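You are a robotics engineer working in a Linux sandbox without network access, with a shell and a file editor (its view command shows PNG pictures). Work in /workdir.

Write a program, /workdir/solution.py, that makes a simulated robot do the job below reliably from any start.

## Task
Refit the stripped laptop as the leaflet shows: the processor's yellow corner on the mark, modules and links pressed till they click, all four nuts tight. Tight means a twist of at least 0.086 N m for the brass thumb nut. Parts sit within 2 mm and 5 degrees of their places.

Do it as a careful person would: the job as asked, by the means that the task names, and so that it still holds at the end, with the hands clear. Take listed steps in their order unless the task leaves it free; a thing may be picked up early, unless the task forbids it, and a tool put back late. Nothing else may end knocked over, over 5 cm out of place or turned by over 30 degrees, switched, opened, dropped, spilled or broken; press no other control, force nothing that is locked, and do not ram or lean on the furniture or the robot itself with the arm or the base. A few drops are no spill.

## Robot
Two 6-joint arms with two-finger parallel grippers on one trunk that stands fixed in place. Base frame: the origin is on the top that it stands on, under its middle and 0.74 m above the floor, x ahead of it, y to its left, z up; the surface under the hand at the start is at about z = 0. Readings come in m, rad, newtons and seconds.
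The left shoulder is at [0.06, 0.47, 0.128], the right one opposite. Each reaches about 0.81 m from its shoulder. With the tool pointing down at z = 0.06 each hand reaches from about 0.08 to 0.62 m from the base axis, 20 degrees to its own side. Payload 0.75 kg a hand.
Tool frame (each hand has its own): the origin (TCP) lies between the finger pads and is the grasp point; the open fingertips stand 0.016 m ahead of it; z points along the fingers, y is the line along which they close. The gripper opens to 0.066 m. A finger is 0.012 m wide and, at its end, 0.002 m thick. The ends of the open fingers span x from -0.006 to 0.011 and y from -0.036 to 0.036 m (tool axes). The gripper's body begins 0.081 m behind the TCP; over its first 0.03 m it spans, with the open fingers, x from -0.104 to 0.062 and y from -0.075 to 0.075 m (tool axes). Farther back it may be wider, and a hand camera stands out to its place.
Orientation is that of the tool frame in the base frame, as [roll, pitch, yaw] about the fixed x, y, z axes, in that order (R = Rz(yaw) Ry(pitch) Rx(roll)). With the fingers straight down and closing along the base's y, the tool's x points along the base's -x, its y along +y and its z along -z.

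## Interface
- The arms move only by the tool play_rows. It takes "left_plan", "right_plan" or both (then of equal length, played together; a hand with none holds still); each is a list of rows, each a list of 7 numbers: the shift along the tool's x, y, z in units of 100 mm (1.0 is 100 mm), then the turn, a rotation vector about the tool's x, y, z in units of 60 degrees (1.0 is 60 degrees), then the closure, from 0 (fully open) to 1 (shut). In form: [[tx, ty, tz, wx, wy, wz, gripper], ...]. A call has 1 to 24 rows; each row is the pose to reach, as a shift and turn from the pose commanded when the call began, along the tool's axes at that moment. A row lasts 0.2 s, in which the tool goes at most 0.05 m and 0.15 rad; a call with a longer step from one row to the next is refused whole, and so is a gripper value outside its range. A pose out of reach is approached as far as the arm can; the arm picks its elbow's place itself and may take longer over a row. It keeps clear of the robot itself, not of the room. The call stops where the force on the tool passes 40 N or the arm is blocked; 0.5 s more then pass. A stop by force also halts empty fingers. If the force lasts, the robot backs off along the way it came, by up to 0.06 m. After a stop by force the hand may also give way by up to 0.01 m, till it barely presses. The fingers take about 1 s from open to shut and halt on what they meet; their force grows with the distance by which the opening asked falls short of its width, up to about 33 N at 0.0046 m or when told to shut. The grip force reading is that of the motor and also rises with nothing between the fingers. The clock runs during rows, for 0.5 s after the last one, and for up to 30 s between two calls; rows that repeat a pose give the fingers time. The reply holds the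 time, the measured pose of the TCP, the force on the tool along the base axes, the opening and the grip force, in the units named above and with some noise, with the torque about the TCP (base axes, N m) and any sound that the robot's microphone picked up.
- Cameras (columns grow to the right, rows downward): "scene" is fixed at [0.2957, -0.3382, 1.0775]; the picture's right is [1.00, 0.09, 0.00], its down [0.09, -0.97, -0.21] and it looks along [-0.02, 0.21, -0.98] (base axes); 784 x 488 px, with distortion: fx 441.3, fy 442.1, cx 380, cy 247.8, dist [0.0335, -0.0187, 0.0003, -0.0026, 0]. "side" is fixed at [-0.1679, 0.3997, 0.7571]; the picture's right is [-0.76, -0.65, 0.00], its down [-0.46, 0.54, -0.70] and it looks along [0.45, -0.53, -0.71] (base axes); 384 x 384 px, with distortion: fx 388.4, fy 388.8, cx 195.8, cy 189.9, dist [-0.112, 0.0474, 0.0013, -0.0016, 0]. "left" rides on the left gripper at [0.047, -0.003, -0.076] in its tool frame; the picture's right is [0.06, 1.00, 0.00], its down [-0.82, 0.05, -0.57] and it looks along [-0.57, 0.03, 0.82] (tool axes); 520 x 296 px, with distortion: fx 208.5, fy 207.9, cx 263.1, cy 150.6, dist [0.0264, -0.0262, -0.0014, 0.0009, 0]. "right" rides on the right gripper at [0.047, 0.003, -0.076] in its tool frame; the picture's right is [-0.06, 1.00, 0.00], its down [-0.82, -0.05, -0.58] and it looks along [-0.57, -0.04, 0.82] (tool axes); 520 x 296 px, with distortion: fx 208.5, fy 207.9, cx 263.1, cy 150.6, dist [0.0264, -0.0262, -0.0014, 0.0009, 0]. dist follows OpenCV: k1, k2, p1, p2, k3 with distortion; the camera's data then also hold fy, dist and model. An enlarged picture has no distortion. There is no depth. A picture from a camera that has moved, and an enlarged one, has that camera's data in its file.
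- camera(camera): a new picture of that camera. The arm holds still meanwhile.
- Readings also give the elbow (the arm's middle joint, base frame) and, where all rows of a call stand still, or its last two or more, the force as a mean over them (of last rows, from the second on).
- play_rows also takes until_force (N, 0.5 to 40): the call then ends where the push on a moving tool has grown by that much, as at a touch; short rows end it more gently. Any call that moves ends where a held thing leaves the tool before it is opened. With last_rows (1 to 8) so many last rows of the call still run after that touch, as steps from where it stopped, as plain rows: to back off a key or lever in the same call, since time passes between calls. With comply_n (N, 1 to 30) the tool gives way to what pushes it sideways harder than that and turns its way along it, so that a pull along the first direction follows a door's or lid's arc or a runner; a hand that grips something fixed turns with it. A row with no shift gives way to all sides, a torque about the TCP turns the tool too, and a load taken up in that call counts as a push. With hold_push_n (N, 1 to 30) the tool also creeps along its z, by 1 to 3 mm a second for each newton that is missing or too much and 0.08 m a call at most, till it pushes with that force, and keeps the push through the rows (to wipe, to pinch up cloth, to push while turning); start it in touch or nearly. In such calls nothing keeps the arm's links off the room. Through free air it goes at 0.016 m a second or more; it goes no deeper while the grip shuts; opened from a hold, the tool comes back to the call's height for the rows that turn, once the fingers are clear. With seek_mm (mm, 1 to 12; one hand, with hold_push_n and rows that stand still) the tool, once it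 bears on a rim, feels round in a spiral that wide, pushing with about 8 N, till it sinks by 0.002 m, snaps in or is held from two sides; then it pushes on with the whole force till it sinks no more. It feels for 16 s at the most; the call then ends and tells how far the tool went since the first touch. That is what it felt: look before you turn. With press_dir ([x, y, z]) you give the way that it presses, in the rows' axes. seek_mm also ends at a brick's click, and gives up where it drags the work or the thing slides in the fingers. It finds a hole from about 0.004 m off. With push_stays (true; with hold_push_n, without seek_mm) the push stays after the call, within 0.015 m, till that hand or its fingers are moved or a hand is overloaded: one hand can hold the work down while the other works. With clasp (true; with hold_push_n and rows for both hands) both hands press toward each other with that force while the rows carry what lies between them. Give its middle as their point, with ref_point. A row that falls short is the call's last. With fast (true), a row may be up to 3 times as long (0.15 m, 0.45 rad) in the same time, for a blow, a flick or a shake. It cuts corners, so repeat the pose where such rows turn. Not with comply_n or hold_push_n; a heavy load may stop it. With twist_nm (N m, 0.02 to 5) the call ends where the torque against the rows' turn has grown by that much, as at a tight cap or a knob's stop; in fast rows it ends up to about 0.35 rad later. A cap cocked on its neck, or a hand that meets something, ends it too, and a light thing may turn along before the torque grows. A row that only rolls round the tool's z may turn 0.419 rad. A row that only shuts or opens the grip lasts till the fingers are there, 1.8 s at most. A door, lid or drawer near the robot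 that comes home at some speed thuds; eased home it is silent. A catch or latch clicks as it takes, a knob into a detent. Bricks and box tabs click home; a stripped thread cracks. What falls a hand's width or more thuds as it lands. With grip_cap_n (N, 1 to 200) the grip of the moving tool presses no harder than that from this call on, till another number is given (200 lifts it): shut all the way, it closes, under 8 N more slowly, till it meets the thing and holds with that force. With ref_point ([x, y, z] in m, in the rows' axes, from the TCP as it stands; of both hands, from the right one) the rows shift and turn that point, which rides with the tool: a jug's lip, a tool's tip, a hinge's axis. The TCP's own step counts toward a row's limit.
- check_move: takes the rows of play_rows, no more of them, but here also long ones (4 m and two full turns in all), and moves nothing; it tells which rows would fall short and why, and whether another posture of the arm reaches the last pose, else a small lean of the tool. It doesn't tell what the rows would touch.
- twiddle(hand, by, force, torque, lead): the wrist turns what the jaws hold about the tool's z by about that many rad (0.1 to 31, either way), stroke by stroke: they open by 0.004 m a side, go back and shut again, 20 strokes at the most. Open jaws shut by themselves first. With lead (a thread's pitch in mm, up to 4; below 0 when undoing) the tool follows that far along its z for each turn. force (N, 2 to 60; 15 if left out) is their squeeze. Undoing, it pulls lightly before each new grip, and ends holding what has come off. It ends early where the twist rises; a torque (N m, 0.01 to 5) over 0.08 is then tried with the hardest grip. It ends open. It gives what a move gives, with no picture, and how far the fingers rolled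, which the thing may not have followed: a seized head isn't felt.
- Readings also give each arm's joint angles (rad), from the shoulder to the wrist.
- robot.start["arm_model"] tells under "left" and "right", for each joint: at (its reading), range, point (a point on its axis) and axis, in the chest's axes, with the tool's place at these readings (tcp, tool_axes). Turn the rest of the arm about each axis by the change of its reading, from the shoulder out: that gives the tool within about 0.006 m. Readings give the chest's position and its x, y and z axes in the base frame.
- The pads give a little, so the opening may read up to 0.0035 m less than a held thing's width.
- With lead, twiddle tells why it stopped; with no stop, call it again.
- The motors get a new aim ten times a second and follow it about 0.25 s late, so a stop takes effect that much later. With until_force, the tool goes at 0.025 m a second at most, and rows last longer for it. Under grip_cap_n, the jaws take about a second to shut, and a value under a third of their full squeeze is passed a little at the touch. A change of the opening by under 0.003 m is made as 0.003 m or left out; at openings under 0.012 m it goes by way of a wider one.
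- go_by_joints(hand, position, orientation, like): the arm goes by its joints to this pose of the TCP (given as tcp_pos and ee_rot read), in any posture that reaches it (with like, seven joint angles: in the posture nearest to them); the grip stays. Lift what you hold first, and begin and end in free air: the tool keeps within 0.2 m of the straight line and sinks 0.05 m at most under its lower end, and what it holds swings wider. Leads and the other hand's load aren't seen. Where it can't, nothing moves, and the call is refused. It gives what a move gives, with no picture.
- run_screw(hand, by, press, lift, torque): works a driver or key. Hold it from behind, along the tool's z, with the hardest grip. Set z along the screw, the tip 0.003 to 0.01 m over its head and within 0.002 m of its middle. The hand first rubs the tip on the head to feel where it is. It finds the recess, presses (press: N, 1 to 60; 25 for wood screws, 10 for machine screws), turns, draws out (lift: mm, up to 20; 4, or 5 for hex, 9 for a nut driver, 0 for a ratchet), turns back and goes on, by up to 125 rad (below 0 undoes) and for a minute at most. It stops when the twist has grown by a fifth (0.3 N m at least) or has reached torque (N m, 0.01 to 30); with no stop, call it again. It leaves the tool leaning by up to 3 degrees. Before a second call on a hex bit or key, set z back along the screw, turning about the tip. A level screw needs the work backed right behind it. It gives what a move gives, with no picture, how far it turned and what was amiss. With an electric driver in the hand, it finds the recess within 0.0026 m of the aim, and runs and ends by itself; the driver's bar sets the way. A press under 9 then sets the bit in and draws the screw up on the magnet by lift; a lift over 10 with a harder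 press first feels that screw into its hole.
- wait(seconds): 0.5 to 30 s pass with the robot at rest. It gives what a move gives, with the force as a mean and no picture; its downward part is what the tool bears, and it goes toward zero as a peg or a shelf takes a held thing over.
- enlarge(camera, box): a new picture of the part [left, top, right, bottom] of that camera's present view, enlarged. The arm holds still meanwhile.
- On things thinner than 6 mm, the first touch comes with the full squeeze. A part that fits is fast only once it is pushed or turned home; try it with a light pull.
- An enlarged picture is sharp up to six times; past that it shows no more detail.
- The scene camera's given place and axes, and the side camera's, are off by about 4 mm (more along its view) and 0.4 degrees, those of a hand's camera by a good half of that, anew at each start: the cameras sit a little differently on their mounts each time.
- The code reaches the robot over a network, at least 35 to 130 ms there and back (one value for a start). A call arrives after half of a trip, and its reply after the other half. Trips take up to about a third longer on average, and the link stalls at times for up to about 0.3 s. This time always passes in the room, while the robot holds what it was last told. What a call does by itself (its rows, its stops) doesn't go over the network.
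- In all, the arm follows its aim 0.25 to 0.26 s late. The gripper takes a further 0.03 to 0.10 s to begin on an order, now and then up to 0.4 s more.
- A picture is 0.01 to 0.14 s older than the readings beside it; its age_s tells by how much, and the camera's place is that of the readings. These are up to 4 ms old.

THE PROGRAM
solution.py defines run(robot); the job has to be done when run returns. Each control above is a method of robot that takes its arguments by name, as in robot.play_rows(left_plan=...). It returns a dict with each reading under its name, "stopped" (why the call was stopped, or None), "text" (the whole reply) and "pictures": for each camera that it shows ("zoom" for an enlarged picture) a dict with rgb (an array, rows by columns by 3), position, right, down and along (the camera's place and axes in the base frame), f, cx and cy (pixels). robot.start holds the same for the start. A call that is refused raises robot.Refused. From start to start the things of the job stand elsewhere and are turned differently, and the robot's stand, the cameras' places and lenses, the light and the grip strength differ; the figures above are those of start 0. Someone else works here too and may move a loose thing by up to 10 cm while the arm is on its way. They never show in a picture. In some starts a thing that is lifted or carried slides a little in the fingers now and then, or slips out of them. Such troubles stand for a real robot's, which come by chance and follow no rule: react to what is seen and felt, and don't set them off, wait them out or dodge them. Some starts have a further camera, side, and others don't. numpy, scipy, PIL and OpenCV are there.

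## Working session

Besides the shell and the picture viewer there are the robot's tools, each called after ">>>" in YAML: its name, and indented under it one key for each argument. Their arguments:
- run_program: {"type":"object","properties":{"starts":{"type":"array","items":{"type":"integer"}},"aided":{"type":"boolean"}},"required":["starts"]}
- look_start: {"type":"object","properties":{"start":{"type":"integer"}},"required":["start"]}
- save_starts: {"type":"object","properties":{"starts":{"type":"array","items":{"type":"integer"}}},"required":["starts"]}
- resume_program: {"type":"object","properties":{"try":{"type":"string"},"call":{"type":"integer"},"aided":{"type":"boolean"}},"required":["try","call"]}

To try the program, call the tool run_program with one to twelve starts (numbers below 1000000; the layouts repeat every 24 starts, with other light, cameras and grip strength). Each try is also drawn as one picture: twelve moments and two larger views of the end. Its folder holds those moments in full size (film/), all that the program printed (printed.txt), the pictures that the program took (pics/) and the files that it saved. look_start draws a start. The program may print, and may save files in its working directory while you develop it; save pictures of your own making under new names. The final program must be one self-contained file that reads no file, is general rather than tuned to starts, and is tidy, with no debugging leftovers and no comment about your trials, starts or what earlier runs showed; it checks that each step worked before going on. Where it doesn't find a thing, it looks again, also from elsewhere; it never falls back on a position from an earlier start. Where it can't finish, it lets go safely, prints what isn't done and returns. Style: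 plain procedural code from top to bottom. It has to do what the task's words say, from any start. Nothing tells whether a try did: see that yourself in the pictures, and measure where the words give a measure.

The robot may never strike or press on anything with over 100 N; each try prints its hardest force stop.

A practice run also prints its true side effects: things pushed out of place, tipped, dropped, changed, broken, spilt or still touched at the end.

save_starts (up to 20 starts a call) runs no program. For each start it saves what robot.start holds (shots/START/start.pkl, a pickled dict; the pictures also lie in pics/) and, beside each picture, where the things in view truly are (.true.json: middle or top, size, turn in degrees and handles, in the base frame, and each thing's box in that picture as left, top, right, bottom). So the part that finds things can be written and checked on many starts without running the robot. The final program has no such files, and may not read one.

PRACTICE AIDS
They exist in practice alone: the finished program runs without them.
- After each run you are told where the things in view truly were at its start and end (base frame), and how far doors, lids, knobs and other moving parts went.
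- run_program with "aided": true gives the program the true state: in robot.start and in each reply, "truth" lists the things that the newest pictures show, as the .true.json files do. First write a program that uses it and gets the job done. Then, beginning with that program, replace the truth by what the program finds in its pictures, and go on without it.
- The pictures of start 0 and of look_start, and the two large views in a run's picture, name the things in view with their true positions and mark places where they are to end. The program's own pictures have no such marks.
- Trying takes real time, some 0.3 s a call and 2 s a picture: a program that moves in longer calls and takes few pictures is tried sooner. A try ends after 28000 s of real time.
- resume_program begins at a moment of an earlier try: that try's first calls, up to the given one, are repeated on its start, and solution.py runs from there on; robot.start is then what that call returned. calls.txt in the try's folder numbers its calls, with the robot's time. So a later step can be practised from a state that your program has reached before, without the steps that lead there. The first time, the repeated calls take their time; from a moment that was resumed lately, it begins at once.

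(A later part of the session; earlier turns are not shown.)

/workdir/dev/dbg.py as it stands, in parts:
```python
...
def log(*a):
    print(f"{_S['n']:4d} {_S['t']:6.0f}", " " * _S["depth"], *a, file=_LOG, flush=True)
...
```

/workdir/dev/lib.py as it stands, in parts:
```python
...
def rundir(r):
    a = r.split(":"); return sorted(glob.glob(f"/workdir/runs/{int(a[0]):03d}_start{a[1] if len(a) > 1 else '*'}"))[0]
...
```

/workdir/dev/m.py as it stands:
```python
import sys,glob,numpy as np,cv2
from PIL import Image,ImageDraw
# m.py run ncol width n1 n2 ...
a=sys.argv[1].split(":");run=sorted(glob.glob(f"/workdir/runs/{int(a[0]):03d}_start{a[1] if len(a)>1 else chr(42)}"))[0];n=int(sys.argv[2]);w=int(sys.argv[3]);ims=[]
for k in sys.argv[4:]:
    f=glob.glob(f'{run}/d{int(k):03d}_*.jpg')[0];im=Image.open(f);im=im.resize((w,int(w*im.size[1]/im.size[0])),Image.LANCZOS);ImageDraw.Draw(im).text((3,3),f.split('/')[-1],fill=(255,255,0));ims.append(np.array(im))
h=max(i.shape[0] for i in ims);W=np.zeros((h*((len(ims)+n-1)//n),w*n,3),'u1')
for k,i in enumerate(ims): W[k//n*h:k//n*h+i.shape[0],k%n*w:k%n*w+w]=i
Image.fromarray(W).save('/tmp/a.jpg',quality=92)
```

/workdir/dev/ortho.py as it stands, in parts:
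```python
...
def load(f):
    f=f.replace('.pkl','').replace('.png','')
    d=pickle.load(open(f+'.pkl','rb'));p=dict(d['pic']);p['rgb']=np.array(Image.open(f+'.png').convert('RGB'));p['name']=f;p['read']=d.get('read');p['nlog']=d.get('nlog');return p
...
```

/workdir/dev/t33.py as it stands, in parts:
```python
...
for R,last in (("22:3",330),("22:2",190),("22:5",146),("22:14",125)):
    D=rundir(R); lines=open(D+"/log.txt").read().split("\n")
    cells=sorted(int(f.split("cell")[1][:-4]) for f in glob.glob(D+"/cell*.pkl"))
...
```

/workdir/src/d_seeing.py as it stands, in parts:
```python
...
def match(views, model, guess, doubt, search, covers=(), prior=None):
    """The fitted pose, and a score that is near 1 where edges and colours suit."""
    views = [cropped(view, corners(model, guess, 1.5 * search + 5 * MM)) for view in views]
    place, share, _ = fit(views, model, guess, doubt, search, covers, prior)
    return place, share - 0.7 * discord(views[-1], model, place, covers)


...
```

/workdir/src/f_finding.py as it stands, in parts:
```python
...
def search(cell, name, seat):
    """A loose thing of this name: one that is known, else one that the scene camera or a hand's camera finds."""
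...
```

```bash
cd /workdir && cat > dev/s.py <<'EOF'
import sys,glob,re,collections
# s.py RUN... : per part summary
rows=collections.OrderedDict()
for r in sys.argv[1:]:
  for d in sorted(glob.glob(f"/workdir/runs/{int(r):03d}_start*"), key=lambda d:int(d.split("start")[-1].split("_")[0])):
    L=open(d+"/log.txt").read().split("\n"); cur=None
    for l in L:
        m=re.match(r"\s*(\d+)\s+(\d+)\s+(.*)",l)
        if not m: continue
        n,t,x=int(m[1]),int(m[2]),m[3]
        if x.startswith("====="): cur=dict(name=x[6:],t=t,n=n,plan=0,take=0,takeF=0,hold=0,push=0,spotF=0,fmax=0)
        elif cur:
            if x.startswith("take ->"): cur["take" if "True" in x else "takeF"]+=1
            if x.startswith("spot -> False"): cur["spotF"]+=1
            if x.startswith("lower"): cur["hold"]+=1
            if x.startswith("push") and not x.startswith("push -"): cur["push"]+=1
            f=re.search(r"F \[\s*(\S+)\s+(\S+)\s+(\S+?)\s*\]",x)
            if f: cur["fmax"]=max(cur["fmax"],float(f[3]))
            if x.startswith("RESULT"):
                p=re.search(r"\[[^\]]*\]",x)
                rows.setdefault(cur["name"],[]).append(f"{d.split('/')[-1].replace('_start',':'):9s}{'OK ' if ' True' in x else 'BAD'} {p[0] if p else '':36s} {t-cur['t']:4d}s n{cur['n']:<5d} take {cur['take']}/{cur['takeF']} spotF {cur['spotF']} lower {cur['hold']} push {cur['push']} F{cur['fmax']:.0f}")
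for k,v in rows.items():
    print(k)
    for x in v: print("   ",x)
EOF
python dev/s.py 24
```

```text
blue speaker 0
    024:0    OK  [-137.4 -76.0 17.3 h-0.0 t0.4]         51s n53    take 1/0 spotF 0 lower 2 push 0 F10
    024:2    OK  [-138.1 -76.1 17.4 h-0.6 t0.7]         52s n57    take 1/0 spotF 0 lower 2 push 0 F9
    024:3    OK  [-138.5 -76.3 17.6 h0.1 t1.3]          51s n57    take 1/0 spotF 0 lower 2 push 0 F8
    024:14   OK  [-138.2 -75.3 17.1 h0.1 t1.2]          45s n56    take 1/0 spotF 0 lower 2 push 0 F10
red speaker 0
    024:0    OK  [138.4 -75.7 17.8 h0.2 t0.3]           45s n100   take 1/0 spotF 0 lower 2 push 0 F11
    024:2    OK  [138.2 -76.1 17.4 h0.1 t0.3]           54s n100   take 1/0 spotF 0 lower 2 push 0 F14
    024:3    OK  [137.6 -75.9 17.6 h-0.2 t1.4]          46s n100   take 1/0 spotF 0 lower 2 push 0 F6
    024:14   OK  [138.6 -76.0 17.4 h-0.2 t1.4]          44s n97    take 1/0 spotF 0 lower 2 push 0 F7
fan 0
    024:0    OK  [-120.2 65.8 16.9 h0.0 t0.3]           49s n141   take 1/0 spotF 0 lower 2 push 0 F6
    024:2    OK  [-119.6 66.2 16.8 h-0.2 t0.2]          47s n145   take 1/0 spotF 0 lower 2 push 0 F10
    024:3    OK  [-119.8 65.8 17.1 h0.3 t0.5]           46s n141   take 1/0 spotF 0 lower 2 push 0 F6
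    024:14   OK  [-120.5 65.9 17.1 h0.2 t0.3]           43s n136   take 1/0 spotF 0 lower 2 push 0 F8
fan 1
    024:0    OK  [120.3 66.0 17.1 h-0.1 t0.3]           42s n188   take 1/0 spotF 0 lower 2 push 0 F10
    024:2    OK  [119.6 66.3 16.9 h0.1 t0.4]            46s n190   take 1/0 spotF 0 lower 2 push 0 F10
    024:3    OK  [119.6 65.8 16.6 h-0.0 t0.2]           54s n187   take 1/0 spotF 0 lower 2 push 0 F7
    024:14   OK  [119.5 66.2 16.8 h0.1 t0.2]            45s n179   take 1/0 spotF 0 lower 2 push 0 F9
port board 0
    024:0    BAD                                       627s n230   take 10/0 spotF 0 lower 60 push 0 F10
    024:2    OK  [129.1 10.2 17.2 h-0.1 t0.2]           47s n236   take 1/0 spotF 0 lower 3 push 0 F7
    024:3    OK  [128.8 9.9 17.1 h-0.2 t0.1]            45s n236   take 1/0 spotF 0 lower 2 push 0 F6
    024:14   OK  [129.1 10.2 16.8 h0.0 t0.2]           121s n220   take 2/0 spotF 0 lower 10 push 0 F13
processor 0
    024:2    OK  [-0.0 61.7 22.6 h-0.1 t0.1]            71s n285   take 1/0 spotF 0 lower 6 push 0 F11
    024:3    OK  [0.1 62.6 22.5 h-0.2 t0.4]            163s n281   take 3/0 spotF 0 lower 10 push 0 F11
    024:14   OK  [0.4 61.8 22.7 h0.0 t0.3]              38s n357   take 1/0 spotF 0 lower 2 push 0 F8
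heat sink 0
    024:2    OK  [-0.1 62.0 18.0 h0.1 t0.1]             39s n364   take 1/0 spotF 0 lower 2 push 0 F7
    024:3    OK  [-0.2 61.3 17.8 h0.1 t0.4]             54s n457   take 1/0 spotF 0 lower 2 push 0 F10
    024:14   OK  [0.2 62.1 18.0 h0.0 t0.3]              60s n395   take 1/0 spotF 0 lower 4 push 0 F8
nut 0
    024:2    OK  [33.1 46.1 29.7 h-0.1 t0.4]           391s n405   take 2/0 spotF 0 lower 12 push 0 F12
    024:3    OK  [32.9 46.4 29.6 h-0.4 t0.5]           364s n512   take 2/0 spotF 0 lower 11 push 0 F12
    024:14   OK  [32.6 45.7 29.6 h0.0 t0.1]            315s n460   take 2/0 spotF 0 lower 10 push 0 F14
nut 1
    024:2    BAD                                         0s n629   take 0/0 spotF 0 lower 0 push 0 F0
    024:3    OK  [-33.1 45.9 30.1 h-0.3 t0.3]          392s n720   take 2/0 spotF 0 lower 11 push 0 F10
    024:14   OK  [-32.6 46.0 30.0 h0.3 t0.5]           378s n633   take 2/0 spotF 0 lower 11 push 0 F10
radio card 0
    024:3    OK  [120.0 -31.1 23.1 h0.1 t0.2]           73s n936   take 1/0 spotF 0 lower 3 push 0 F8
    024:14   OK  [119.8 -31.0 23.3 h2.2 t0.3]           83s n880   take 1/0 spotF 0 lower 3 push 1 F19
drive 0
    024:3    OK  [-119.0 15.1 22.9 h0.1 t1.0]           80s n1000  take 1/0 spotF 0 lower 3 push 3 F20
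    024:14   OK  [-119.0 15.2 22.6 h-0.4 t0.7]          74s n955   take 1/0 spotF 0 lower 3 push 3 F18
drive 1
    024:3    OK  [-118.9 -22.9 23.2 h-0.0 t0.5]        113s n1077  take 2/0 spotF 0 lower 4 push 4 F21
    024:14   OK  [-119.0 -23.2 23.8 h0.2 t0.3]          66s n1024  take 1/0 spotF 0 lower 3 push 4 F22
memory module 0
    024:3    OK  [-40.0 11.2 23.1 h-0.1 t1.2]           70s n1188  take 1/0 spotF 0 lower 3 push 3 F20
    024:14   OK  [-40.0 11.1 22.7 h-0.2 t1.3]           80s n1087  take 1/0 spotF 0 lower 4 push 2 F17
memory module 1
    024:3    OK  [40.0 11.2 22.7 h-0.4 t1.0]           147s n1254  take 2/0 spotF 0 lower 9 push 2 F14
    024:14   OK  [39.9 11.3 22.7 h0.2 t0.8]            116s n1167  take 1/0 spotF 0 lower 7 push 4 F18
battery 0
    024:3    OK  [0.4 -69.9 17.5 h0.1 t0.4]             59s n1408  take 1/0 spotF 0 lower 3 push 0 F11
    024:14   OK  [-0.2 -69.7 17.1 h0.1 t0.3]            53s n1300  take 1/0 spotF 0 lower 3 push 0 F11
nut 2
    024:3    OK  [101.0 -70.0 30.2 h-0.1 t0.3]         319s n1467  take 2/0 spotF 0 lower 10 push 0 F13
    024:14   OK  [100.7 -70.1 30.5 h-0.5 t0.1]         259s n1358  take 1/0 spotF 0 lower 8 push 0 F11
nut 3
    024:3    OK  [-100.8 -69.6 31.3 h0.3 t0.3]         312s n1639  take 2/0 spotF 0 lower 10 push 0 F13
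    024:14   OK  [-101.1 -69.8 30.3 h-0.0 t0.3]        273s n1494  take 1/0 spotF 0 lower 8 push 0 F12
red link 0
    024:3    OK  [0.0 -28.9 22.2 h0.0 t1.8]            129s n1816  take 2/0 spotF 0 lower 5 push 2 F16
    024:14   OK  [0.0 -29.2 22.2 h-0.5 t1.0]            69s n1647  take 1/0 spotF 0 lower 3 push 3 F18
yellow link 0
    024:3    OK  [96.1 10.3 22.7 h-0.1 t1.5]            62s n1927  take 1/0 spotF 0 lower 3 push 2 F17
    024:14   OK  [96.1 9.9 22.1 h0.3 t0.5]              65s n1709  take 1/0 spotF 0 lower 3 push 3 F19
```

```bash
cd /workdir && cat > dev/t50.py <<'EOF'
exec(open("/workdir/dev/lib.py").read())
P=pickle.load(open(rundir(sys.argv[1])+"/plays.pkl","rb"))
a,b=int(sys.argv[2]),int(sys.argv[3])
for n,t,h,st,q0,l0,aims,q,F,r in P:
    if a<=n<=b: print(n,int(t),h[0],"/".join(s[:8] for s in st[-2:]),len(aims),"q",np.round(q,2).tolist(),"lead",(aims[-1]-q)*1000,"F",F,r and r[:20])
EOF
python dev/t50.py 24:14 620 640 | cut -c1-200; grep -n -E "park" runs/024_start14/log.txt | head -30; python dev/t50.py 24:14 700 735 | cut -c1-200
```

```text
620 790 r steer/play 1 q [0.92, 0.55, 1.36, 0.04, 1.25, -2.74] lead [ 2.8 -7.8  2.8  0.9 -6.1  2.1] F [0.8 0.7 1.7] None
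621 791 r lower/play 1 q [0.93, 0.55, 1.36, 0.03, 1.24, -2.74] lead [ 1.1 -7.   1.4  4.3 -7.9 -1.7] F [0.6 1.  1.1] None
622 792 r set_open/play 3 q [0.93, 0.55, 1.37, 0.03, 1.24, -2.74] lead [ 0.8 -8.1  0.2  4.3 -5.6 -1.9] F [-1.1 -1.9  3.5] None
624 803 r stroke/play 41 q [0.92, 0.55, 1.36, 0.02, 1.24, 2.4] lead [  1.9 -10.8   5.1   6.1  -7.6 342.4] F [-0.1  1.3 -1.5] stopped in row 16 (r
625 804 r tighten/play 2 q [0.92, 0.55, 1.36, 0.03, 1.24, 2.39] lead [  0.7 -22.3  -6.4  -1.5  -1.4  10.2] F [ 2.5  2.8 -8.7] None
626 805 r withstan/play 3 q [0.92, 0.55, 1.36, 0.02, 1.24, 2.39] lead [  0.1 -21.4  -7.9   0.1   0.7  21.1] F [ 2.8  3.5 -8.3] None
627 807 r withstan/play 3 q [0.92, 0.55, 1.36, 0.03, 1.24, 2.4] lead [  0.9 -22.   -7.   -1.5  -1.   29.4] F [ 2.5  2.8 -8.6] None
628 808 r fit_part/play 2 q [0.92, 0.55, 1.36, 0.03, 1.24, 2.39] lead [ -0.3 -20.9  -8.4   0.   -2.2   9.6] F [ -2.   -1.3 -13. ] None
629 809 r set_open/play 3 q [0.92, 0.55, 1.36, 0.03, 1.24, 2.39] lead [  0.1 -20.9  -5.4  -2.1  -3.1  10.8] F [-0.2  0.1 -4.3] None
630 811 r fit_part/play 5 q [0.92, 0.51, 1.3, 0.03, 1.33, 2.39] lead [ -0.5 -23.   -3.5  -0.7  -0.8   9.3] F [ 1.   1.1 -2.4] None
631 813 r set_open/play 3 q [0.92, 0.5, 1.3, 0.03, 1.33, 2.39] lead [  0.4 -19.6  -3.1  -2.1  -1.8  10.5] F [ 1.7  2.2 -1.8] None
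635 822 r travel/play 11 q [1.21, 0.38, 1.59, 0.53, 1.27, 1.34] lead [ 3.6 -7.8 -5.5 13.4 -6.4  7. ] F [ 2.   5.8 -1.3] None
636 823 r travel/play 1 q [1.21, 0.38, 1.59, 0.54, 1.26, 1.33] lead [  3.2  17.8 -11.6   9.3  -1.7  16. ] F [-0.7 -2.8  0.8] None
637 824 r set_open/play 3 q [1.21, 0.38, 1.59, 0.53, 1.26, 1.34] lead [  1.6  16.7 -11.3  10.7  -2.9  14.6] F [-0.7 -2.5  0.7] None
640 833 r travel/play 1 q [1.24, 0.41, 1.58, 0.54, 1.26, 1.29] lead [  2.3  18.5 -22.    8.7  -5.4   8.1] F [-0.5 -3.6  0.5] None
1:   2      3  park left
2:   4      6  park right
47:  36     74    park left
71:  59    111     park right
99: 100    153     park left
128: 139    197     park right
156: 182    240     park left
330: 463    512     park right
353: 499    562     park left
539: 884   1198     park right
565: 937   1256    park left
605:1006   1329    park right
622:1030   1354     park left
665:1092   1422     park right
807:1361   1670     park left
886:1497   1927     park right
970:1651   2205     park left
1053:1776   2334  park right
1055:1778   2336  park left
700 892 r steer/play 1 q [1.1, 0.3, 1.81, 0.04, 1.03, 1.76] lead [ 3.5 14.6 -1.8 -1.3  2.  20.4] F [0.7 2.1 1.3] None
701 892 r steer/play 1 q [1.1, 0.31, 1.81, 0.03, 1.03, 1.77] lead [ 2.5 12.2 -0.1  6.4 -2.1 16.5] F [-0.5 -1.8  0.8] None
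702 893 r lower/play 1 q [1.1, 0.31, 1.81, 0.03, 1.03, 1.77] lead [ 2.5 12.   4.6  9.1 -9.7 12. ] F [0.  0.2 1.4] None
703 894 r lower/play 1 q [1.1, 0.31, 1.81, 0.03, 1.02, 1.77] lead [ 3.4 13.6  3.5  7.3 -8.  13.9] F [1.  0.2 2.4] None
704 896 r set_open/play 3 q [1.1, 0.32, 1.81, 0.03, 1.02, 1.77] lead [ 2.2 10.3  3.7  9.  -7.1 11.8] F [-0.1 -0.   4.2] None
705 897 r take/play 5 q [1.1, 0.25, 1.77, 0.03, 1.1, 1.77] lead [  2.3 -11.2 -16.    7.7  10.2  10.1] F [-0.4  0.6 -3. ] None
707 907 r travel/play 37 q [1.0, 0.72, 0.95, 0.04, 1.46, -2.76] lead [-4.2  7.7 -5.7  3.3 -1.7  7.7] F [-4.8 -6.9 -0.9] None
708 908 r travel/play 1 q [1.0, 0.72, 0.95, 0.04, 1.45, -2.76] lead [-4.4  7.9  5.6  3.3 -2.7 13.4] F [0.9 1.8 1.9] None
711 910 r steer/play 1 q [1.0, 0.73, 0.94, 0.04, 1.47, -2.76] lead [-3.6  5.5 -8.4  2.8  4.5 16.4] F [-4.6 -6.4 -0.6] None
712 910 r steer/play 1 q [0.99, 0.74, 0.93, 0.04, 1.48, -2.75] lead [-2.8  7.6 -2.9  2.3 -2.1 19.4] F [-2.7 -3.7 -0.2] None
713 911 r steer/play 1 q [0.99, 0.74, 0.93, 0.04, 1.47, -2.75] lead [-2.   9.9  4.   0.1 -2.6 18.6] F [0.6 1.4 2.8] None
714 912 r steer/play 1 q [0.99, 0.74, 0.95, 0.04, 1.45, -2.74] lead [-1.6 12.2 -3.3 -0.8  3.6 15.3] F [1.8 1.1 2.9] None
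715 913 r steer/play 1 q [1.0, 0.74, 0.96, 0.04, 1.45, -2.74] lead [-1.5 12.8 -1.7 -1.2  1.2 14.2] F [-0.1 -0.1  2.3] None
716 914 r steer/play 1 q [1.0, 0.75, 0.97, 0.03, 1.44, -2.74] lead [-1.3 14.6 -8.2  0.9  4.3 13.2] F [-0.6 -1.2  1.3] None
717 915 r steer/play 1 q [1.0, 0.75, 0.97, 0.03, 1.43, -2.74] lead [-1.8 11.7 -5.2  4.9 -0.2 11.2] F [-1.  -1.   0.6] None
718 916 r steer/play 1 q [1.0, 0.76, 0.97, 0.03, 1.43, -2.74] lead [-1.8  8.3 -0.7  6.2 -5.  10. ] F [-1.6 -2.1 -0.2] None
719 916 r lower/play 1 q [1.0, 0.76, 0.97, 0.03, 1.42, -2.74] lead [-1.7  7.3  7.3  8.1 -9.2  8.9] F [0.7 1.  1.9] None
720 917 r lower/play 1 q [1.0, 0.76, 0.97, 0.03, 1.42, -2.74] lead [ -2.2   8.1   9.8   8.8 -10.7   8.4] F [0.5 0.4 2.9] None
721 918 r lower/play 1 q [1.0, 0.76, 0.98, 0.03, 1.41, -2.74] lead [ -2.1  10.   11.4   7.4 -12.5   8.8] F [0.5 1.2 5.9] None
723 928 r stroke/play 41 q [0.99, 0.76, 0.99, 0.03, 1.41, 2.74] lead [  1.8   9.2   4.7   3.4 -12.6  18.5] F [-1.5 -4.1  8.1] None
724 929 r push/play 2 q [0.99, 0.76, 0.98, 0.03, 1.41, 2.74] lead [  1.7   3.5   2.6   3.5 -13.   18.5] F [-2.1 -4.   4. ] None
725 930 r push/play 2 q [0.99, 0.76, 0.98, 0.03, 1.41, 2.74] lead [  1.6  -1.6  -0.5   3.7 -13.2  18.5] F [-5.6 -9.6  0. ] None
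726 931 r push/play 2 q [0.99, 0.76, 0.98, 0.03, 1.41, 2.74] lead [  1.5  -6.7  -3.7   3.8 -13.1  18.5] F [-0.8 -1.1  1.8] None
727 932 r push/play 2 q [0.99, 0.76, 0.99, 0.04, 1.41, 2.74] lead [  1.6 -10.1 -10.1   3.1  -9.7  17.1] F [ 0.1 -1.2 -0.7] None
728 933 r push/play 2 q [0.99, 0.76, 0.99, 0.04, 1.41, 2.74] lead [  1.4 -15.7 -12.7   3.3  -9.9  17. ] F [-2.9 -5.6 -5.9] None
729 934 r push/play 2 q [0.99, 0.76, 0.99, 0.04, 1.41, 2.74] lead [  1.3 -20.8 -15.9   3.5  -9.9  17. ] F [-2.  -3.5 -9.9] None
730 935 r withstan/play 2 q [0.99, 0.76, 0.99, 0.03, 1.41, 2.74] lead [  0.1 -24.   -7.8   0.1   0.6   5.1] F [ 4.   5.8 -9.1] None
731 936 r grip_ane/play 2 q [0.99, 0.76, 0.99, 0.03, 1.41, 2.73] lead [ -0.  -23.8  -7.8   0.1   0.4   8.9] F [  3.6   5.6 -10.7] None
732 938 r set_open/play 3 q [0.99, 0.75, 0.99, 0.03, 1.41, 2.73] lead [  0.  -17.4  -9.7   0.9   1.6   9.9] F [ 1.9  2.5 -3.6] None
734 949 r grip_ane/play 44 q [1.0, 0.72, 0.97, 0.03, 1.43, -2.75] lead [  0.  -14.2  -6.4   0.7   3.3   9.2] F [ 5.8  7.5 -0.3] None
735 949 r steer/play 1 q [1.0, 0.72, 0.95, 0.03, 1.46, -2.75] lead [-2.7 11.  -9.2  1.   0.4 14.1] F [-5.5 -6.8 -1.4] None
```

```bash
cd /workdir && grep -v -E "opening|travel" runs/024_start3/log.txt | awk '/===== processor/,/===== heat/' | cut -c1-170; grep -v -E "opening|travel|learn" runs/024_start2/log.txt | awk '/===== processor/,/===== heat/' | cut -c1-170
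```

```text
 281    345  ===== processor 0
 283    345   plan processor [315.0 78.1 10.9 h-0.1 t0.1] right lean 0 cost 0.2 final True open 54 hold [ 0.   2.4 15. ] goal [0.0 62.0 22.6 h0.0 t0.0] 0s
 287    352    recognise processor [314.9 76.2 14.9 h0.1 t0.2] s0.85 d [-0.1 -1.9  4. ][ 0.1 -0.1  0.1] d067_rprocessor
 287    352   spot -> True
 288    352   plan processor [314.9 76.2 14.9 h0.1 t0.2] right lean 0 cost 0.0 final True open 54 hold [ 0.   2.4 15. ] goal [0.0 62.0 22.6 h0.0 t0.0] 0s
 290    355    match processor [315.2 75.9 15.0 h-0.0 t0.3] s0.89 d [ 0.4 -0.3  0.1][-0.1 -0.2 -0.1] d068_processor
 298    362    steer True 7 off [ 0.5 -0.5  0.6] rot [ 0.1 -0.2  0.4] F [ 0.2 -0.1  2. ]
 299    363    lower 1 off [-0.8 -1.  -0.2] rot [0.3 0.3 0.2] F [ 0.1 -0.6  1. ]
 301    366   take -> True
 304    370    learn right True share 0.75 tip moved [-0.  -0.4 -0.2][-0. -0.  0.] d069_learn
 305    370    match processor [-1.1 60.8 42.6 h-0.3 t0.0] s0.70 d [ 0.  -0.2  0.2][-0.1 -0.  -0.1] d070_processor
 320    384    steer True 15 off [-0.3  0.1 -0.5] rot [ 0.2  0.  -0.1] F [2.3 2.1 0.8]
 323    387    lower 3 off [-0.1  0.3  1.7] rot [-0.1 -0.2  0.2] F [1.8 1.6 7.6]
 323    387   put -> True
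 328    393    learn right True share 0.73 tip moved [ 0.   0.  -0.1][-0. -0. -0.] d071_learn
 329    393    match processor [-1.8 62.6 23.8 h-0.3 t3.4] s0.87 d [-1.8  0.6  1.2][-0.   3.4 -0.3] d072_processor
 329    393    match processor [-1.8 62.6 23.8 h-0.3 t3.4] s0.87 d [-1.5  0.7 -0.6][-0.2  3.3 -0.1] d073_processor
 329    393   inspect -> False
 330    393   plan processor [-1.8 62.6 23.8 h-0.3 t3.4] right lean 0 cost 0.0 final True open 54 hold [ 0.   2.4 15.1] goal [0.0 62.0 22.6 h0.0 t0.0] 0s
 333    396    recognise processor [-1.8 62.8 23.6 h-0.6 t0.5] s0.77 d [ 0.1  0.3 -0.2][ 0.1 -2.9 -0.3] d074_rprocessor
 333    396   spot -> True
 334    396   plan processor [-1.8 62.8 23.6 h-0.6 t0.5] right lean 0 cost 0.0 final True open 54 hold [ 0.   2.4 15. ] goal [0.0 62.0 22.6 h0.0 t0.0] 0s
 336    398    match processor [-1.8 62.7 23.5 h-0.5 t2.3] s0.74 d [ 0.  -0.1 -0.1][-0.4  1.8  0.1] d075_processor
 346    408    steer True 9 off [-0.3 -0.7 -1.1] rot [0.2 0.3 0. ] F [-1.1 -1.2  0.3]
 347    409    lower 1 off [-0.1 -0.6 -0.3] rot [0.3 0.3 0. ] F [-1.7 -2.1  0.5]
 349    412   take -> True
 351    413    learn right True share 0.70 tip moved [-1.4  1.2  0.2][ 0.  -0.  -0.4] d076_learn
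 352    413    match processor [-2.2 60.9 40.8 h0.2 t2.8] s0.70 d [ 0.  -0.5 -0.4][ 2.6 -0.4 -0.1] d077_processor
 362    423    steer True 10 off [0.3 0.2 0.1] rot [-0.1 -0.1 -0.2] F [1.8 0.3 2.1]
 364    425    lower 2 off [0.5 0.9 1.9] rot [-0.1 -0.1 -0.2] F [0.3 1.5 6. ]
 364    425   put -> True
 369    431    learn right True share 0.76 tip moved [ 0.2  0.4 -0.1][-0.  0. -0.] d078_learn
 370    431    match processor [-1.6 61.0 27.8 h-0.8 t4.0] s0.48 d [-1.6 -1.   5.2][-3.9  1.2 -0.8] d079_processor
 370    431    match processor [-2.1 62.4 23.5 h-1.4 t3.5] s0.87 d [-1.3 -0.  -1. ][-0.1  3.3 -1.6] d080_processor
 370    431   inspect -> False
 371    431   plan processor [-2.1 62.4 23.5 h-1.4 t3.5] right lean 10 cost 0.3 final True open 54 hold [ 0.   3.1 15.7] goal [0.0 62.0 22.6 h0.0 t0.0] 0s
 374    435    recognise processor [-2.3 62.8 23.2 h-1.6 t0.3] s0.71 d [-0.2  0.3 -0.3][ 0.1 -3.2 -0.2] d081_rprocessor
 374    435   spot -> True
 375    435   plan processor [-2.3 62.8 23.2 h-1.6 t0.3] right lean 10 cost 0.4 final True open 54 hold [ 0.   3.1 15.7] goal [0.0 62.0 22.6 h0.0 t0.0] 0s
 377    437    match processor [-1.8 62.9 22.3 h-1.5 t2.4] s0.83 d [ 0.5  0.1 -1. ][0.1 2.2 0.1] d082_processor
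 385    445    steer True 7 off [ 1.  -0.   6.7] rot [-0.5 -0.4 -0.1] F [-0.8 -1.5  0.5]
 390    449    lower 5 off [ 1.1  0.8 -0.4] rot [-0.5 -0.3 -0.1] F [1.2 1.6 4.3]
 392    452   take -> True
 394    453    learn right False share 0.18 tip moved [0. 0. 0.][0. 0. 0.] d083_learn
 395    453    match processor [1.0 60.7 33.5 h-0.3 t3.4] s0.74 d [ 0.1 -0.6  0.3][ 2.3 -1.5  0.4] d084_processor
 401    462    steer True 6 off [ 0.5  0.5 -0.4] rot [0.1 0.  0. ] F [0.8 1.5 1.4]
 403    464    lower 2 off [0.4 0.5 2.8] rot [-0.1 -0.2  0.3] F [ 2.8  3.3 11.4]
 405    465    learn right True share 0.71 tip moved [-0.4  0.6  0.1][ 0.   0.  -0.1] d085_learn
 406    465    match processor [-2.3 63.5 42.5 h0.3 t0.4] s0.73 d [ 0.   0.  -0.1][ 0.4 -0.3 -0. ] d086_processor
 411    470    steer True 5 off [-0.2  0.8  6.5] rot [-0.6 -0.2 -0. ] F [-2.  -3.  -1.2]
 419    476    lower 8 off [1.9 2.1 3.3] rot [-1.3 -1.   0.1] F [1.  1.  5.4]
 421    478    learn right True share 0.74 tip moved [-0.2  0.1 -0. ][ 0.   0.  -0.1] d087_learn
 422    478    match processor [-0.5 62.7 37.9 h0.1 t0.1] s0.72 d [-0. -0. -0.][ 0.2 -0.1 -0. ] d088_processor
 426    482    steer True 4 off [1.  0.3 1.4] rot [-0.1 -0.2 -0.1] F [0. 1. 1.]
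 429    484    lower 3 off [0.9 0.1 2.8] rot [-0.2 -0.2  0.1] F [ 2.4  1.2 10.2]
 431    486    learn right True share 0.74 tip moved [ 0.1  0.1 -0.1][ 0.   0.  -0.1] d089_learn
 432    486    match processor [-0.8 62.9 43.7 h-0.3 t0.3] s0.71 d [-0.  0. -0.][ 0. -0. -0.] d090_processor
 437    491    steer True 5 off [0.8 0.4 1.2] rot [ 0.  -0.1  0.1] F [-0.3 -0.5  0.9]
 440    494    lower 3 off [0.8 1.4 3. ] rot [-0.2 -0.2  0. ] F [ 1.5 -0.2  9.6]
 442    495    learn right True share 0.74 tip moved [-0.1  0.1 -0.1][ 0.  0. -0.] d091_learn
 443    495    match processor [-0.7 61.7 44.1 h0.2 t0.2] s0.72 d [ 0. -0. -0.][ 0.  -0.1 -0. ] d092_processor
 449    501    steer True 6 off [ 0.6  0.5 -0.4] rot [-0.  -0.1 -0.1] F [1.5 1.3 1.5]
 451    503    lower 2 off [ 0.1 -0.   2.9] rot [ 0.  -0.1 -0.2] F [2.  2.1 9.2]
 451    503   put -> False
 456    508    learn right True share 0.76 tip moved [-0. -0.  0.][0. 0. 0.] d093_learn
 457    508    match processor [0.1 62.6 22.5 h-0.2 t0.4] s0.70 d [ 0.1  0.6 -0.1][ 0.4 -0.2 -0.2] d094_processor
 457    508    match processor [0.1 62.6 22.5 h-0.2 t0.4] s0.70 d [ 0.1  0.5 -3. ][ 0.3 -0.2 -0.3] d095_processor
 457    508   inspect -> True
 457    508  RESULT processor 0 True [0.1 62.6 22.5 h-0.2 t0.4] truth [365. -43.  25.] z[0.023, 0.027] yaw -91.0 tilt 0
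 457    508  ===== heat sink 0
 285    352  ===== processor 0
 286    352   plan processor [315.8 77.3 11.7 h-0.0 t0.1] right lean 0 cost 0.3 final True open 54 hold [ 0.   2.4 15. ] goal [0.0 62.0 22.6 h0.0 t0.0] 0s
 290    358    recognise processor [315.2 75.5 14.8 h-0.0 t0.1] s0.73 d [-0.6 -1.8  3.1][-0.1 -0.1 -0. ] d069_rprocessor
 290    358   spot -> True
 291    358   plan processor [315.2 75.5 14.8 h-0.0 t0.1] right lean 0 cost 0.0 final True open 54 hold [ 0.   2.4 15. ] goal [0.0 62.0 22.6 h0.0 t0.0] 0s
 293    360    match processor [315.2 75.4 15.0 h-0.1 t0.2] s0.84 d [-0.  -0.1  0.2][-0.1 -0.1 -0.1] d070_processor
 301    368    steer True 7 off [-0.2  0.   0.4] rot [ 0.2  0.1 -0.1] F [-0.2 -0.9  2. ]
 303    370    lower 2 off [ 0.1  0.5 -0.2] rot [-0.1  0.  -0.2] F [ 1.3 -0.3  2.3]
 305    373   take -> True
 309    377    match processor [-1.1 60.1 40.2 h0.1 t0.3] s0.65 d [ 0.  -0.3  0.3][-0.1  0.4  0.1] d072_processor
 314    382    steer True 5 off [-0.5 -0.7 -0.9] rot [-0.  -0.2  0.1] F [0.5 0.6 1.3]
 317    384    lower 3 off [-0.7 -0.1  2.8] rot [-0.1 -0.2  0. ] F [-2.8 -2.8  7.1]
 320    386    match processor [1.3 60.6 41.6 h-0.0 t0.2] s0.68 d [ 0. -0.  0.][-0. -0. -0.] d074_processor
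 326    392    steer True 6 off [ 0.  -0.7  0.6] rot [0.3 0.1 0. ] F [-2.8 -3.5  0.9]
 329    394    lower 3 off [2.4 2.4 3. ] rot [-0.3 -0.4  0.1] F [-0.8  0.6 10.8]
 332    395    match processor [1.5 61.8 40.4 h-0.0 t0.2] s0.69 d [-0.  0.  0.][-0. -0. -0.] d076_processor
 336    399    steer True 4 off [-0.5 -0.5 -0.2] rot [-0.   0.1  0.1] F [1.4 0.9 2.1]
 338    401    lower 2 off [-0.3 -0.4  3. ] rot [-0.   0.1 -0. ] F [ 0.5 -0.1  6.1]
 341    402    match processor [1.7 61.4 41.4 h0.0 t0.3] s0.69 d [-0.  0. -0.][0. 0. 0.] d078_processor
 346    407    steer True 5 off [-0.6 -0.4 -0.9] rot [0.1 0.1 0.1] F [-0.6 -0.5  1.3]
 348    409    lower 2 off [0.5 0.6 3.1] rot [-0.2 -0.1 -0. ] F [-1.2 -1.9  8.3]
 351    410    match processor [0.3 61.8 41.6 h0.0 t0.1] s0.68 d [-0.  0. -0.][ 0. -0.  0.] d080_processor
 356    415    steer True 5 off [-0.4 -0.1  0.1] rot [0.  0.1 0. ] F [0.7 0.7 1.3]
 358    417    lower 2 off [-0.   0.3  3. ] rot [-0.1  0.   0.2] F [-0.3 -0.8  9.2]
 358    417   put -> False
 364    423    match processor [-0.0 61.7 22.6 h-0.1 t0.2] s0.76 d [-0.  -0.3  0. ][ 0.  -0.1 -0.1] d082_processor
 364    423    match processor [-0.0 61.7 22.6 h-0.1 t0.1] s0.76 d [ 0.2 -0.3 -3. ][ 0.1 -0.2  0.1] d083_processor
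 364    423   inspect -> True
 364    423  RESULT processor 0 True [-0.0 61.7 22.6 h-0.1 t0.1] truth [367. -41.  25.] z[0.023, 0.027] yaw -90.0 tilt 0
 364    423  ===== heat sink 0
```

```bash
cd /workdir && grep -v -E "travel|learn" runs/024_start3/log.txt | awk '/===== drive 1/,/===== memory module 0/' | cut -c1-170;  grep -v -E "opening|travel|learn" runs/024_start3/log.txt | awk '/===== memory module 1/,/===== batt/' | cut -c1-170; grep -v -E "opening|travel|learn" runs/024_start3/log.txt | awk '/===== red link/,/===== yell/' | cut -c1-170
```

```text
1077   1471  ===== drive 1
1081   1471   plan drive [355.0 169.6 12.4 h0.0 t0.1] right lean -20 cost 0.6 final True open 38 hold [-2.6  0.  20.1] goal [-119.0 -23.0 22.6 h0.0 t0.0] 1s
1083   1478     park left
1086   1484    opening 66.0 -> 66.0 grip 0.1
1087   1484    recognise drive [353.5 176.5 13.3 h-0.8 t13.6] s0.47 d [-1.5  6.9  0.9][  3.6 -13.   -0.8] d154_rdrive
1087   1484   spot -> True
1089   1484   plan drive [353.5 176.5 13.3 h-0.8 t13.6] right lean -20 cost 0.4 final True open 38 hold [-2.6  0.  20.1] goal [-119.0 -23.0 22.6 h0.0 t0.0] 0s
1091   1486    match drive [352.1 176.4 12.8 h-1.0 t13.2] s0.44 d [-1.5 -0.2 -0.2][ 0.2  0.4 -0.3] d155_drive
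1092   1488    opening 38.0 -> 37.9 grip 0.1
1105   1499    steer True 13 off [-0.6  0.1 -1. ] rot [-0.4  0.2  0.1] F [-1.2 -0.6  2.2]
1106   1500    lower 1 off [1.3 0.6 0.6] rot [ 0.  -0.1 -0. ] F [0.7 0.1 2.2]
1107   1502    opening 0.0 -> 21.5 grip 30.1
1108   1503   take -> True
1109   1506       REPLY play_rows stopped in row 9 (right hand): the held thing left the tool; the commanded pose is now the measured one {'stopped in row 9 (right hand)'
1109   1506   put -> False
1111   1508   park left
1113   1513   park right
1122   1513   match other [3.1 -2.6 0.4 h-0.9 t0.1] s0.63 d [ 3.1 -2.6  0.4][-0.1 -0.1 -0.9] d156_other
1122   1513   match other [3.1 -2.6 0.4 h-0.9 t0.1] s0.63 d [ 3.1 -2.6  0.4][-0.1 -0.1 -0.9] d157_other
1122   1513   survey 1s d158_survey
1122   1513       drive [105.0 147.8 11.1 h-0.4 t0.1]
1124   1513   plan drive [105.0 147.8 11.1 h-0.4 t0.1] right lean -20 cost 0.5 final True open 38 hold [-2.6  0.  20.1] goal [-119.0 -23.0 22.6 h0.0 t0.0] 0s
1127   1526    opening 66.0 -> 66.0 grip 0.1
1128   1526    recognise drive [104.8 149.6 7.9 h-0.4 t0.1] s0.88 d [-0.2  1.8 -3.3][-0.1 -0.1 -0. ] d159_rdrive
1128   1526   spot -> True
1130   1526   plan drive [104.8 149.6 7.9 h-0.4 t0.1] right lean -20 cost 0.4 final True open 38 hold [-2.6  0.  20.1] goal [-119.0 -23.0 22.6 h0.0 t0.0] 0s
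1132   1528    match drive [104.9 149.5 7.8 h-0.4 t0.3] s0.86 d [ 0.  -0.1 -0. ][ 0.  -0.1  0. ] d160_drive
1133   1530    opening 38.0 -> 37.9 grip 0.0
1142   1538    steer True 9 off [ 0.6 -0.  -0.2] rot [-0.1  0.2 -0. ] F [-0.6  0.2  1.5]
1143   1538    lower 1 off [1.3 0.2 0.6] rot [ 0.   0.2 -0.2] F [0.  0.4 2.1]
1144   1540    opening 0.0 -> 21.1 grip 29.5
1145   1542   take -> True
1149   1545    match drive [-119.9 -22.4 42.2 h-0.4 t0.4] s0.77 d [-0.1  0.  -0.1][-0.1  0.1 -0.2] d162_drive
1155   1551    steer True 6 off [0.5 0.2 0.8] rot [-0.   0.1  0.2] F [0.1 0.  1.8]
1158   1553    lower 3 off [1.5 0.7 1.3] rot [ 0.1 -0.2  0.1] F [0.5 0.9 7. ]
1158   1553   put -> True
1160   1556   opening 34.0 -> 34.0 grip 0.1
1162   1559    opening 66.0 -> 66.0 grip 0.1
1164   1559    match drive [-119.1 -22.7 24.0 h-0.3 t0.4] s0.89 d [-0.1  0.3  1.4][ 0.1 -0.4 -0.3] d164_drive
1164   1559    match drive [-119.1 -22.7 24.0 h-0.3 t0.4] s0.89 d [ 0.6 -1.1  0.2][ 0.  -0.6 -0.1] d165_drive
1164   1559   inspect -> True
1165   1562   opening 0.0 -> 0.0 grip 21.9
1177   1573   steer True 10 off [ 0.2 -0.4 -0.2] rot [-0.1  0.2  0.2] F [-0.4 -0.7  1.2]
1179   1575   lower 2 off [ 0.3 -0.2 -0.5] rot [0.1 0.1 0.3] F [1.  1.4 8.7]
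1180   1576   push 4 None off [ 0.3 -0.1 -0.6] rot [ 0.2 -0.2  0.4] F [-1.3 -3.5  8.3] []
1181   1577   push 4 None off [ 0.4 -0.3 -0.5] rot [0.3 0.  0.1] F [ 1.1  2.4 14.9] []
1182   1578   push 4 None off [ 0.2 -0.5 -0.7] rot [ 0.4  0.1 -0. ] F [ 1.2  3.1 16.6] []
1183   1579      REPLY play_rows None {'heard': 'snap'}
1183   1579   push 4 None off [-0.1 -0.7 -1.7] rot [ 0.5  0.1 -0.1] F [ 1.7  5.  21. ] ['snap']
1186   1584    opening 66.0 -> 66.0 grip 0.0
1188   1584    match drive [-118.9 -22.9 23.2 h-0.0 t0.5] s0.85 d [0.1 0.1 0.6][-0.   0.5 -0. ] d168_drive
1188   1584    match drive [-118.9 -22.9 23.2 h-0.0 t0.5] s0.85 d [ 0.2 -0.2 -0.8][-0.1  0.9  0.2] d169_drive
1188   1584   inspect -> True
1188   1584  RESULT drive 1 True [-118.9 -22.9 23.2 h-0.0 t0.5] truth [281.  75.  27.] z[0.023, 0.031] yaw -91.0 tilt 0
1188   1584  ===== memory module 0
1254   1654  ===== memory module 1
1255   1654    REPLY check_move None {'left hand would fall short': 'row 5, 6, 7, 8, 9, 10 (row 5: joint 6 at its end (1 is at the shoulder); short by 0.014 m and 1.204 r
1258   1654    REPLY check_move None {'left hand would fall short': 'row 5, 6, 7, 8, 9, 10 (row 5: joint 6 at its end (1 is at the shoulder); short by 0.015 m and 1.326 r
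1259   1654   plan memory module [-330.2 88.3 13.8 h-0.1 t0.3] left lean -20 cost 0.8 final True open 46 hold [-13.4   0.   16.6] goal [40.0 11.0 22.6 h0.0 t0.0] 1s
1263   1661    recognise memorymodule [-334.0 84.7 14.7 h1.1 t0.2] s0.81 d [-3.8 -3.6  0.9][-0.2 -0.1  1.2] d181_rmemorymodule
1263   1661   spot -> True
1266   1661   plan memory module [-334.0 84.7 14.7 h1.1 t0.2] left lean -20 cost 0.7 final True open 46 hold [-13.4   0.   16.6] goal [40.0 11.0 22.6 h0.0 t0.0] 0s
1268   1664    match memorymodule [-334.0 84.7 14.3 h1.1 t0.5] s0.78 d [ 0.1 -0.  -0.5][ 0.3 -0.1 -0. ] d182_memorymodule
1276   1672    steer True 7 off [-1.3  0.2 -0.7] rot [ 0.3 -0.1 -0.1] F [-0.8 -0.2  1.8]
1277   1673    lower 1 off [-0.7  0.2 -1. ] rot [ 0.4  0.1 -0.2] F [-0.8 -0.4  0.9]
1279   1676   take -> True
1283   1680    match memorymodule [41.1 10.8 41.5 h-0.0 t0.5] s0.59 d [0.4 0.1 0.6][-0.1 -0.3 -0.1] d184_memorymodule
1288   1686    steer True 5 off [-0.5 -0.6  0.7] rot [ 0.1 -0.2  0.1] F [ 0.  -1.7  1.8]
1291   1688    lower 3 off [ 0.4 -1.3  3.9] rot [-0.1 -0.3 -0.3] F [-1.4  2.   5.6]
1294   1689    match memorymodule [40.6 11.8 42.0 h0.1 t0.6] s0.60 d [-0.1  0.   0.1][ 0. -0.  0.] d186_memorymodule
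1299   1694    steer True 5 off [-0.7  0.7 -0.5] rot [-0.  0. -0.] F [-0.1  1.3  0.7]
1302   1697    lower 3 off [-0.2 -0.5  3.8] rot [-0.1 -0.3  0.2] F [-1.1  2.3  7.1]
1305   1698    match memorymodule [39.0 12.9 42.2 h0.4 t0.4] s0.62 d [-0.1 -0.   0. ][-0.1  0.2  0. ] d188_memorymodule
1311   1704    steer True 6 off [ 0.9 -0.2  0.8] rot [-0.2  0.1 -0.1] F [ 1.4 -0.6  1. ]
1314   1706    lower 3 off [ 0.8 -1.5  3.8] rot [-0.4 -0.3 -0. ] F [ 0.8 -0.3  5.3]
1317   1707    match memorymodule [41.5 8.2 43.0 h0.2 t0.7] s0.59 d [ 0.1 -0.  -0. ][-0.1 -0.1 -0. ] d190_memorymodule
1322   1712    steer True 5 off [ 0.  -0.9  1.2] rot [-0.  -0.2  0.2] F [-0.8 -0.9  2.2]
1325   1715    lower 3 off [ 0.9 -3.   3.9] rot [-0.2 -0.7  0.1] F [-0.6 -1.5  9.7]
1328   1716    match memorymodule [41.0 11.3 40.9 h-0.0 t0.3] s0.57 d [-0.1 -0.   0. ][-0.1  0.2 -0. ] d192_memorymodule
1338   1726    steer True 10 off [-0.8  0.2 -1. ] rot [ 0.4  0.2 -0.1] F [-3.3  5.2  0.1]
1342   1729    lower 4 off [ 1.  -3.8  3.9] rot [-0.  -0.9  0.3] F [-1.3  0.9  6.9]
1342   1729   put -> False
1348   1735    match memorymodule [40.0 10.7 24.3 h-0.5 t2.3] s0.51 d [-0.  -0.3  1.7][-0.6 -2.2 -0.5] d194_memorymodule
1348   1735    match memorymodule [44.1 10.7 24.3 h-0.5 t2.3] s0.72 d [ 0.3 -1.3 -2.3][ 0.3 -1.4 -0.2] d195_memorymodule
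1348   1735   inspect -> False
1349   1735    REPLY check_move None {'right hand would fall short': 'row 5, 6, 7, 8, 9, 10 (row 5: the arm would meet the other arm; short by 0.077 m and 0.209 rad; no c
1349   1735   plan memory module [44.1 10.7 24.3 h-0.5 t2.3] right lean -10 cost 0.4 final True open 41 hold [-1.6  0.  16.6] goal [40.0 11.0 22.6 h0.0 t0.0] 0s
1351   1742     park left
1355   1749    recognise memorymodule [44.3 10.6 23.6 h-0.8 t2.2] s0.80 d [ 0.2 -0.2 -0.7][ 0.8  0.4 -0.3] d196_rmemorymodule
1355   1749   spot -> True
1356   1749   plan memory module [44.3 10.6 23.6 h-0.8 t2.2] right lean -10 cost 0.2 final True open 41 hold [-1.6  0.  16.6] goal [40.0 11.0 22.6 h0.0 t0.0] 0s
1358   1751    match memorymodule [44.3 10.4 23.7 h-0.8 t2.1] s0.80 d [-0.  -0.2  0.1][-0.3 -0.1 -0. ] d197_memorymodule
1372   1764    steer True 13 off [0.  0.1 0.4] rot [ 0.1 -0.1  0.1] F [0.4 0.1 1.7]
1373   1765    lower 1 off [-0.2  0.1 -0.4] rot [ 0.2 -0.1  0.1] F [0.8 0.2 2. ]
1375   1768   take -> True
1378   1769    match memorymodule [40.8 10.4 42.3 h1.2 t0.5] s0.72 d [0.4 0.2 0.2][-0.8  0.2  1.1] d199_memorymodule
1383   1774    steer True 5 off [ 0.1 -0.  -0.2] rot [ 0.   0.2 -0. ] F [-0.6  1.   1.2]
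1385   1776    lower 2 off [ 1.8 -0.4  2.2] rot [ 0.2 -0.   0.2] F [-0.2 -1.6  6.8]
1385   1776   put -> True
1391   1782    match memorymodule [40.3 11.5 23.7 h-0.6 t0.9] s0.87 d [0.3 0.5 1.1][ 0.9  0.1 -0.6] d201_memorymodule
1391   1782    match memorymodule [40.3 11.5 23.8 h-0.6 t0.8] s0.87 d [-0.1 -1.3 -1.1][ 0.7  0.1 -0.3] d202_memorymodule
1391   1782   inspect -> True
1399   1792   steer True 5 off [0.  0.5 0.4] rot [ 0.3 -0.1 -0.1] F [0.3 0.  2.1]
1401   1793   lower 2 off [-1.2  0.6 -0. ] rot [-0.1 -0.1  0.1] F [-0.2 -0.3  7.6]
1402   1794   push 4 None off [-1.4  0.7 -0.1] rot [-0.2 -0.2  0.1] F [-0.9 -1.3 13. ] []
1403   1795      REPLY play_rows None {'heard': 'snap'}
1403   1795   push 4 None off [-1.9  0.2 -1.2] rot [-0.2 -0.1  0.1] F [-1.4 -1.9 14. ] ['snap']
1408   1801    match memorymodule [40.0 11.2 22.7 h-0.4 t0.9] s0.87 d [-0.   0.2  0.1][ 0.9 -0.  -0.4] d205_memorymodule
1408   1801    match memorymodule [40.0 11.2 22.7 h-0.4 t1.0] s0.87 d [-0.3 -0.4 -1. ][ 0.1 -0.1  0.2] d206_memorymodule
1408   1801   inspect -> True
1408   1801  RESULT memory module 1 True [40.0 11.2 22.7 h-0.4 t1.0] truth [313. -84.  25.] z[0.023, 0.028] yaw -91.0 tilt 0
1408   1801  ===== battery 0
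1816   2491  ===== red link 0
1818   2491   plan red link [227.8 196.8 3.9 h-114.4 t0.0] right lean 10 cost 4.7 final True open 32 hold [ 3.1  0.  20.7] goal [-0.0 -30.0 22.6 h0.0 t0.0] 3s
1821   2505     park left
1826   2514    recognise redlink [222.1 200.7 7.0 h-113.8 t0.1] s0.74 d [-1.2 -6.8  3.1][0.  0.1 0.6] d243_rredlink
1826   2514   spot -> True
1830   2514   plan red link [222.1 200.7 7.0 h-113.8 t0.1] right lean 10 cost 3.2 final False open 32 hold [ 3.1  0.  18.7] goal [35.0 -70.0 30.0 h180.0 t0.0] 4s
1832   2520    match redlink [222.1 200.5 7.1 h-113.8 t1.0] s0.64 d [0.1 0.1 0.1][ 0.2  1.  -0. ] d244_redlink
1845   2532    steer True 12 off [ 0.7 -0.4  0.8] rot [ 0.2 -0.1  0.2] F [1.1 0.2 2.2]
1847   2534    lower 2 off [ 0.7 -2.  -0.5] rot [-0.1  0.2  0.1] F [-0.5 -0.8  2.1]
1849   2537   take -> True
1853   2541    match redlink [32.7 -70.3 48.4 h179.5 t0.3] s0.60 d [-0.6 -0.2  0.3][ 0.3  0.4 -0.3] d246_redlink
1869   2555    steer True 16 off [-0.3  0.2 -0.1] rot [ 0.1  0.  -0.1] F [0.8 0.5 2.3]
1871   2557    lower 2 off [-0.3 -0.3 -0.3] rot [ 0.1  0.1 -0.1] F [-1.5 -0.4  7.7]
1871   2557   put -> True
1875   2561   plan red link [35.3 -70.3 29.7 h-179.9 t0.0] right lean 10 cost 0.2 final True open 38 hold [-0.  -3.1 18.7] goal [-0.0 -30.0 22.6 h0.0 t0.0] 0s
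1879   2568    recognise redlink [35.7 -71.2 29.0 h179.9 t0.0] s0.78 d [-0.4  0.9 -0.7][ 0.   0.  -0.3] d247_rredlink
1879   2568   spot -> True
1880   2568   plan red link [35.7 -71.2 29.0 h179.9 t0.0] right lean 10 cost 0.0 final True open 33 hold [-0.  -3.1 18.7] goal [-0.0 -30.0 22.6 h0.0 t0.0] 0s
1882   2570    match redlink [35.6 -71.7 29.1 h180.0 t0.9] s0.78 d [0.1 0.4 0.1][0.8 0.  0.1] d248_redlink
1889   2577    steer True 6 off [ 0.4 -1.2 -0.5] rot [-0.1 -0.   0.1] F [0.2 1.7 1.3]
1890   2578    lower 1 off [-0.5 -0.9  0.6] rot [ 0. -0.  0.] F [ 0.6 -0.2  1.5]
1892   2581   take -> True
1896   2588    match redlink [0.9 -31.2 40.8 h-0.2 t1.3] s0.37 d [-0.1 -0.1  0.2][ 1.2 -0.2 -0.4] d250_redlink
1896   2588    match redlink [2.0 -25.6 47.5 h-0.9 t8.2] s0.09 d [1.  5.5 7. ][-7.2 -3.8 -1.1] d251_redlink
1901   2593    steer True 5 off [-0.3  0.2 -0.3] rot [-0.1  0.1  0.2] F [0.  1.2 1.1]
1904   2596    lower 3 off [-0.4  1.9  0.4] rot [ 0.4  0.2 -0. ] F [-0.4  1.5  5.6]
1904   2596   put -> True
1910   2602    match redlink [0.4 -28.8 23.5 h0.2 t1.8] s0.66 d [0.4 1.2 0.9][ 1.8 -0.1  0.2] d253_redlink
1910   2602    match redlink [0.5 -31.0 23.6 h0.1 t0.7] s0.22 d [ 2.4 -0.6  0.6][ 0.4 -0.7  0.1] d254_redlink
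1910   2602   inspect -> True
1918   2611   steer True 5 off [ 0.5 -0.1 -0.8] rot [ 0.  -0.1 -0. ] F [-0.6  0.9  2. ]
1920   2613   lower 2 off [1.  0.8 0. ] rot [ 0.3 -0.1 -0. ] F [ 0.5  0.8 11.3]
1921   2614   push 4 None off [ 1.   0.7 -0.1] rot [ 0.6  0.1 -0. ] F [-0.2  1.5 10.8] []
1922   2615      REPLY play_rows None {'heard': 'snap'}
1922   2615   push 4 None off [ 0.5  0.3 -1. ] rot [0.6 0.  0. ] F [-0.1  1.1 16.5] ['snap']
1927   2620    match redlink [-0.0 -28.9 22.2 h0.0 t1.7] s0.53 d [-0.   1.1 -0.4][1.7 0.3 0. ] d257_redlink
1927   2620    match redlink [0.0 -28.9 22.2 h0.0 t1.8] s0.53 d [-0.4 -0.1 -1.3][-0.1  0.4 -0.1] d258_redlink
1927   2620   inspect -> True
1927   2620  RESULT red link 0 True [0.0 -28.9 22.2 h0.0 t1.8] truth [273. -44.  27.] z[0.023, 0.031] yaw -91.0 tilt 0
1927   2620  ===== yellow link 0
```

```bash
cd /workdir && python dev/m.py 24:3 3 640 154 155 184 194 195 70 && cp /tmp/a.jpg /tmp/b.jpg && python dev/m.py 24:3 3 640 69 72 75 83 84 94
```

```text
(no output)
```

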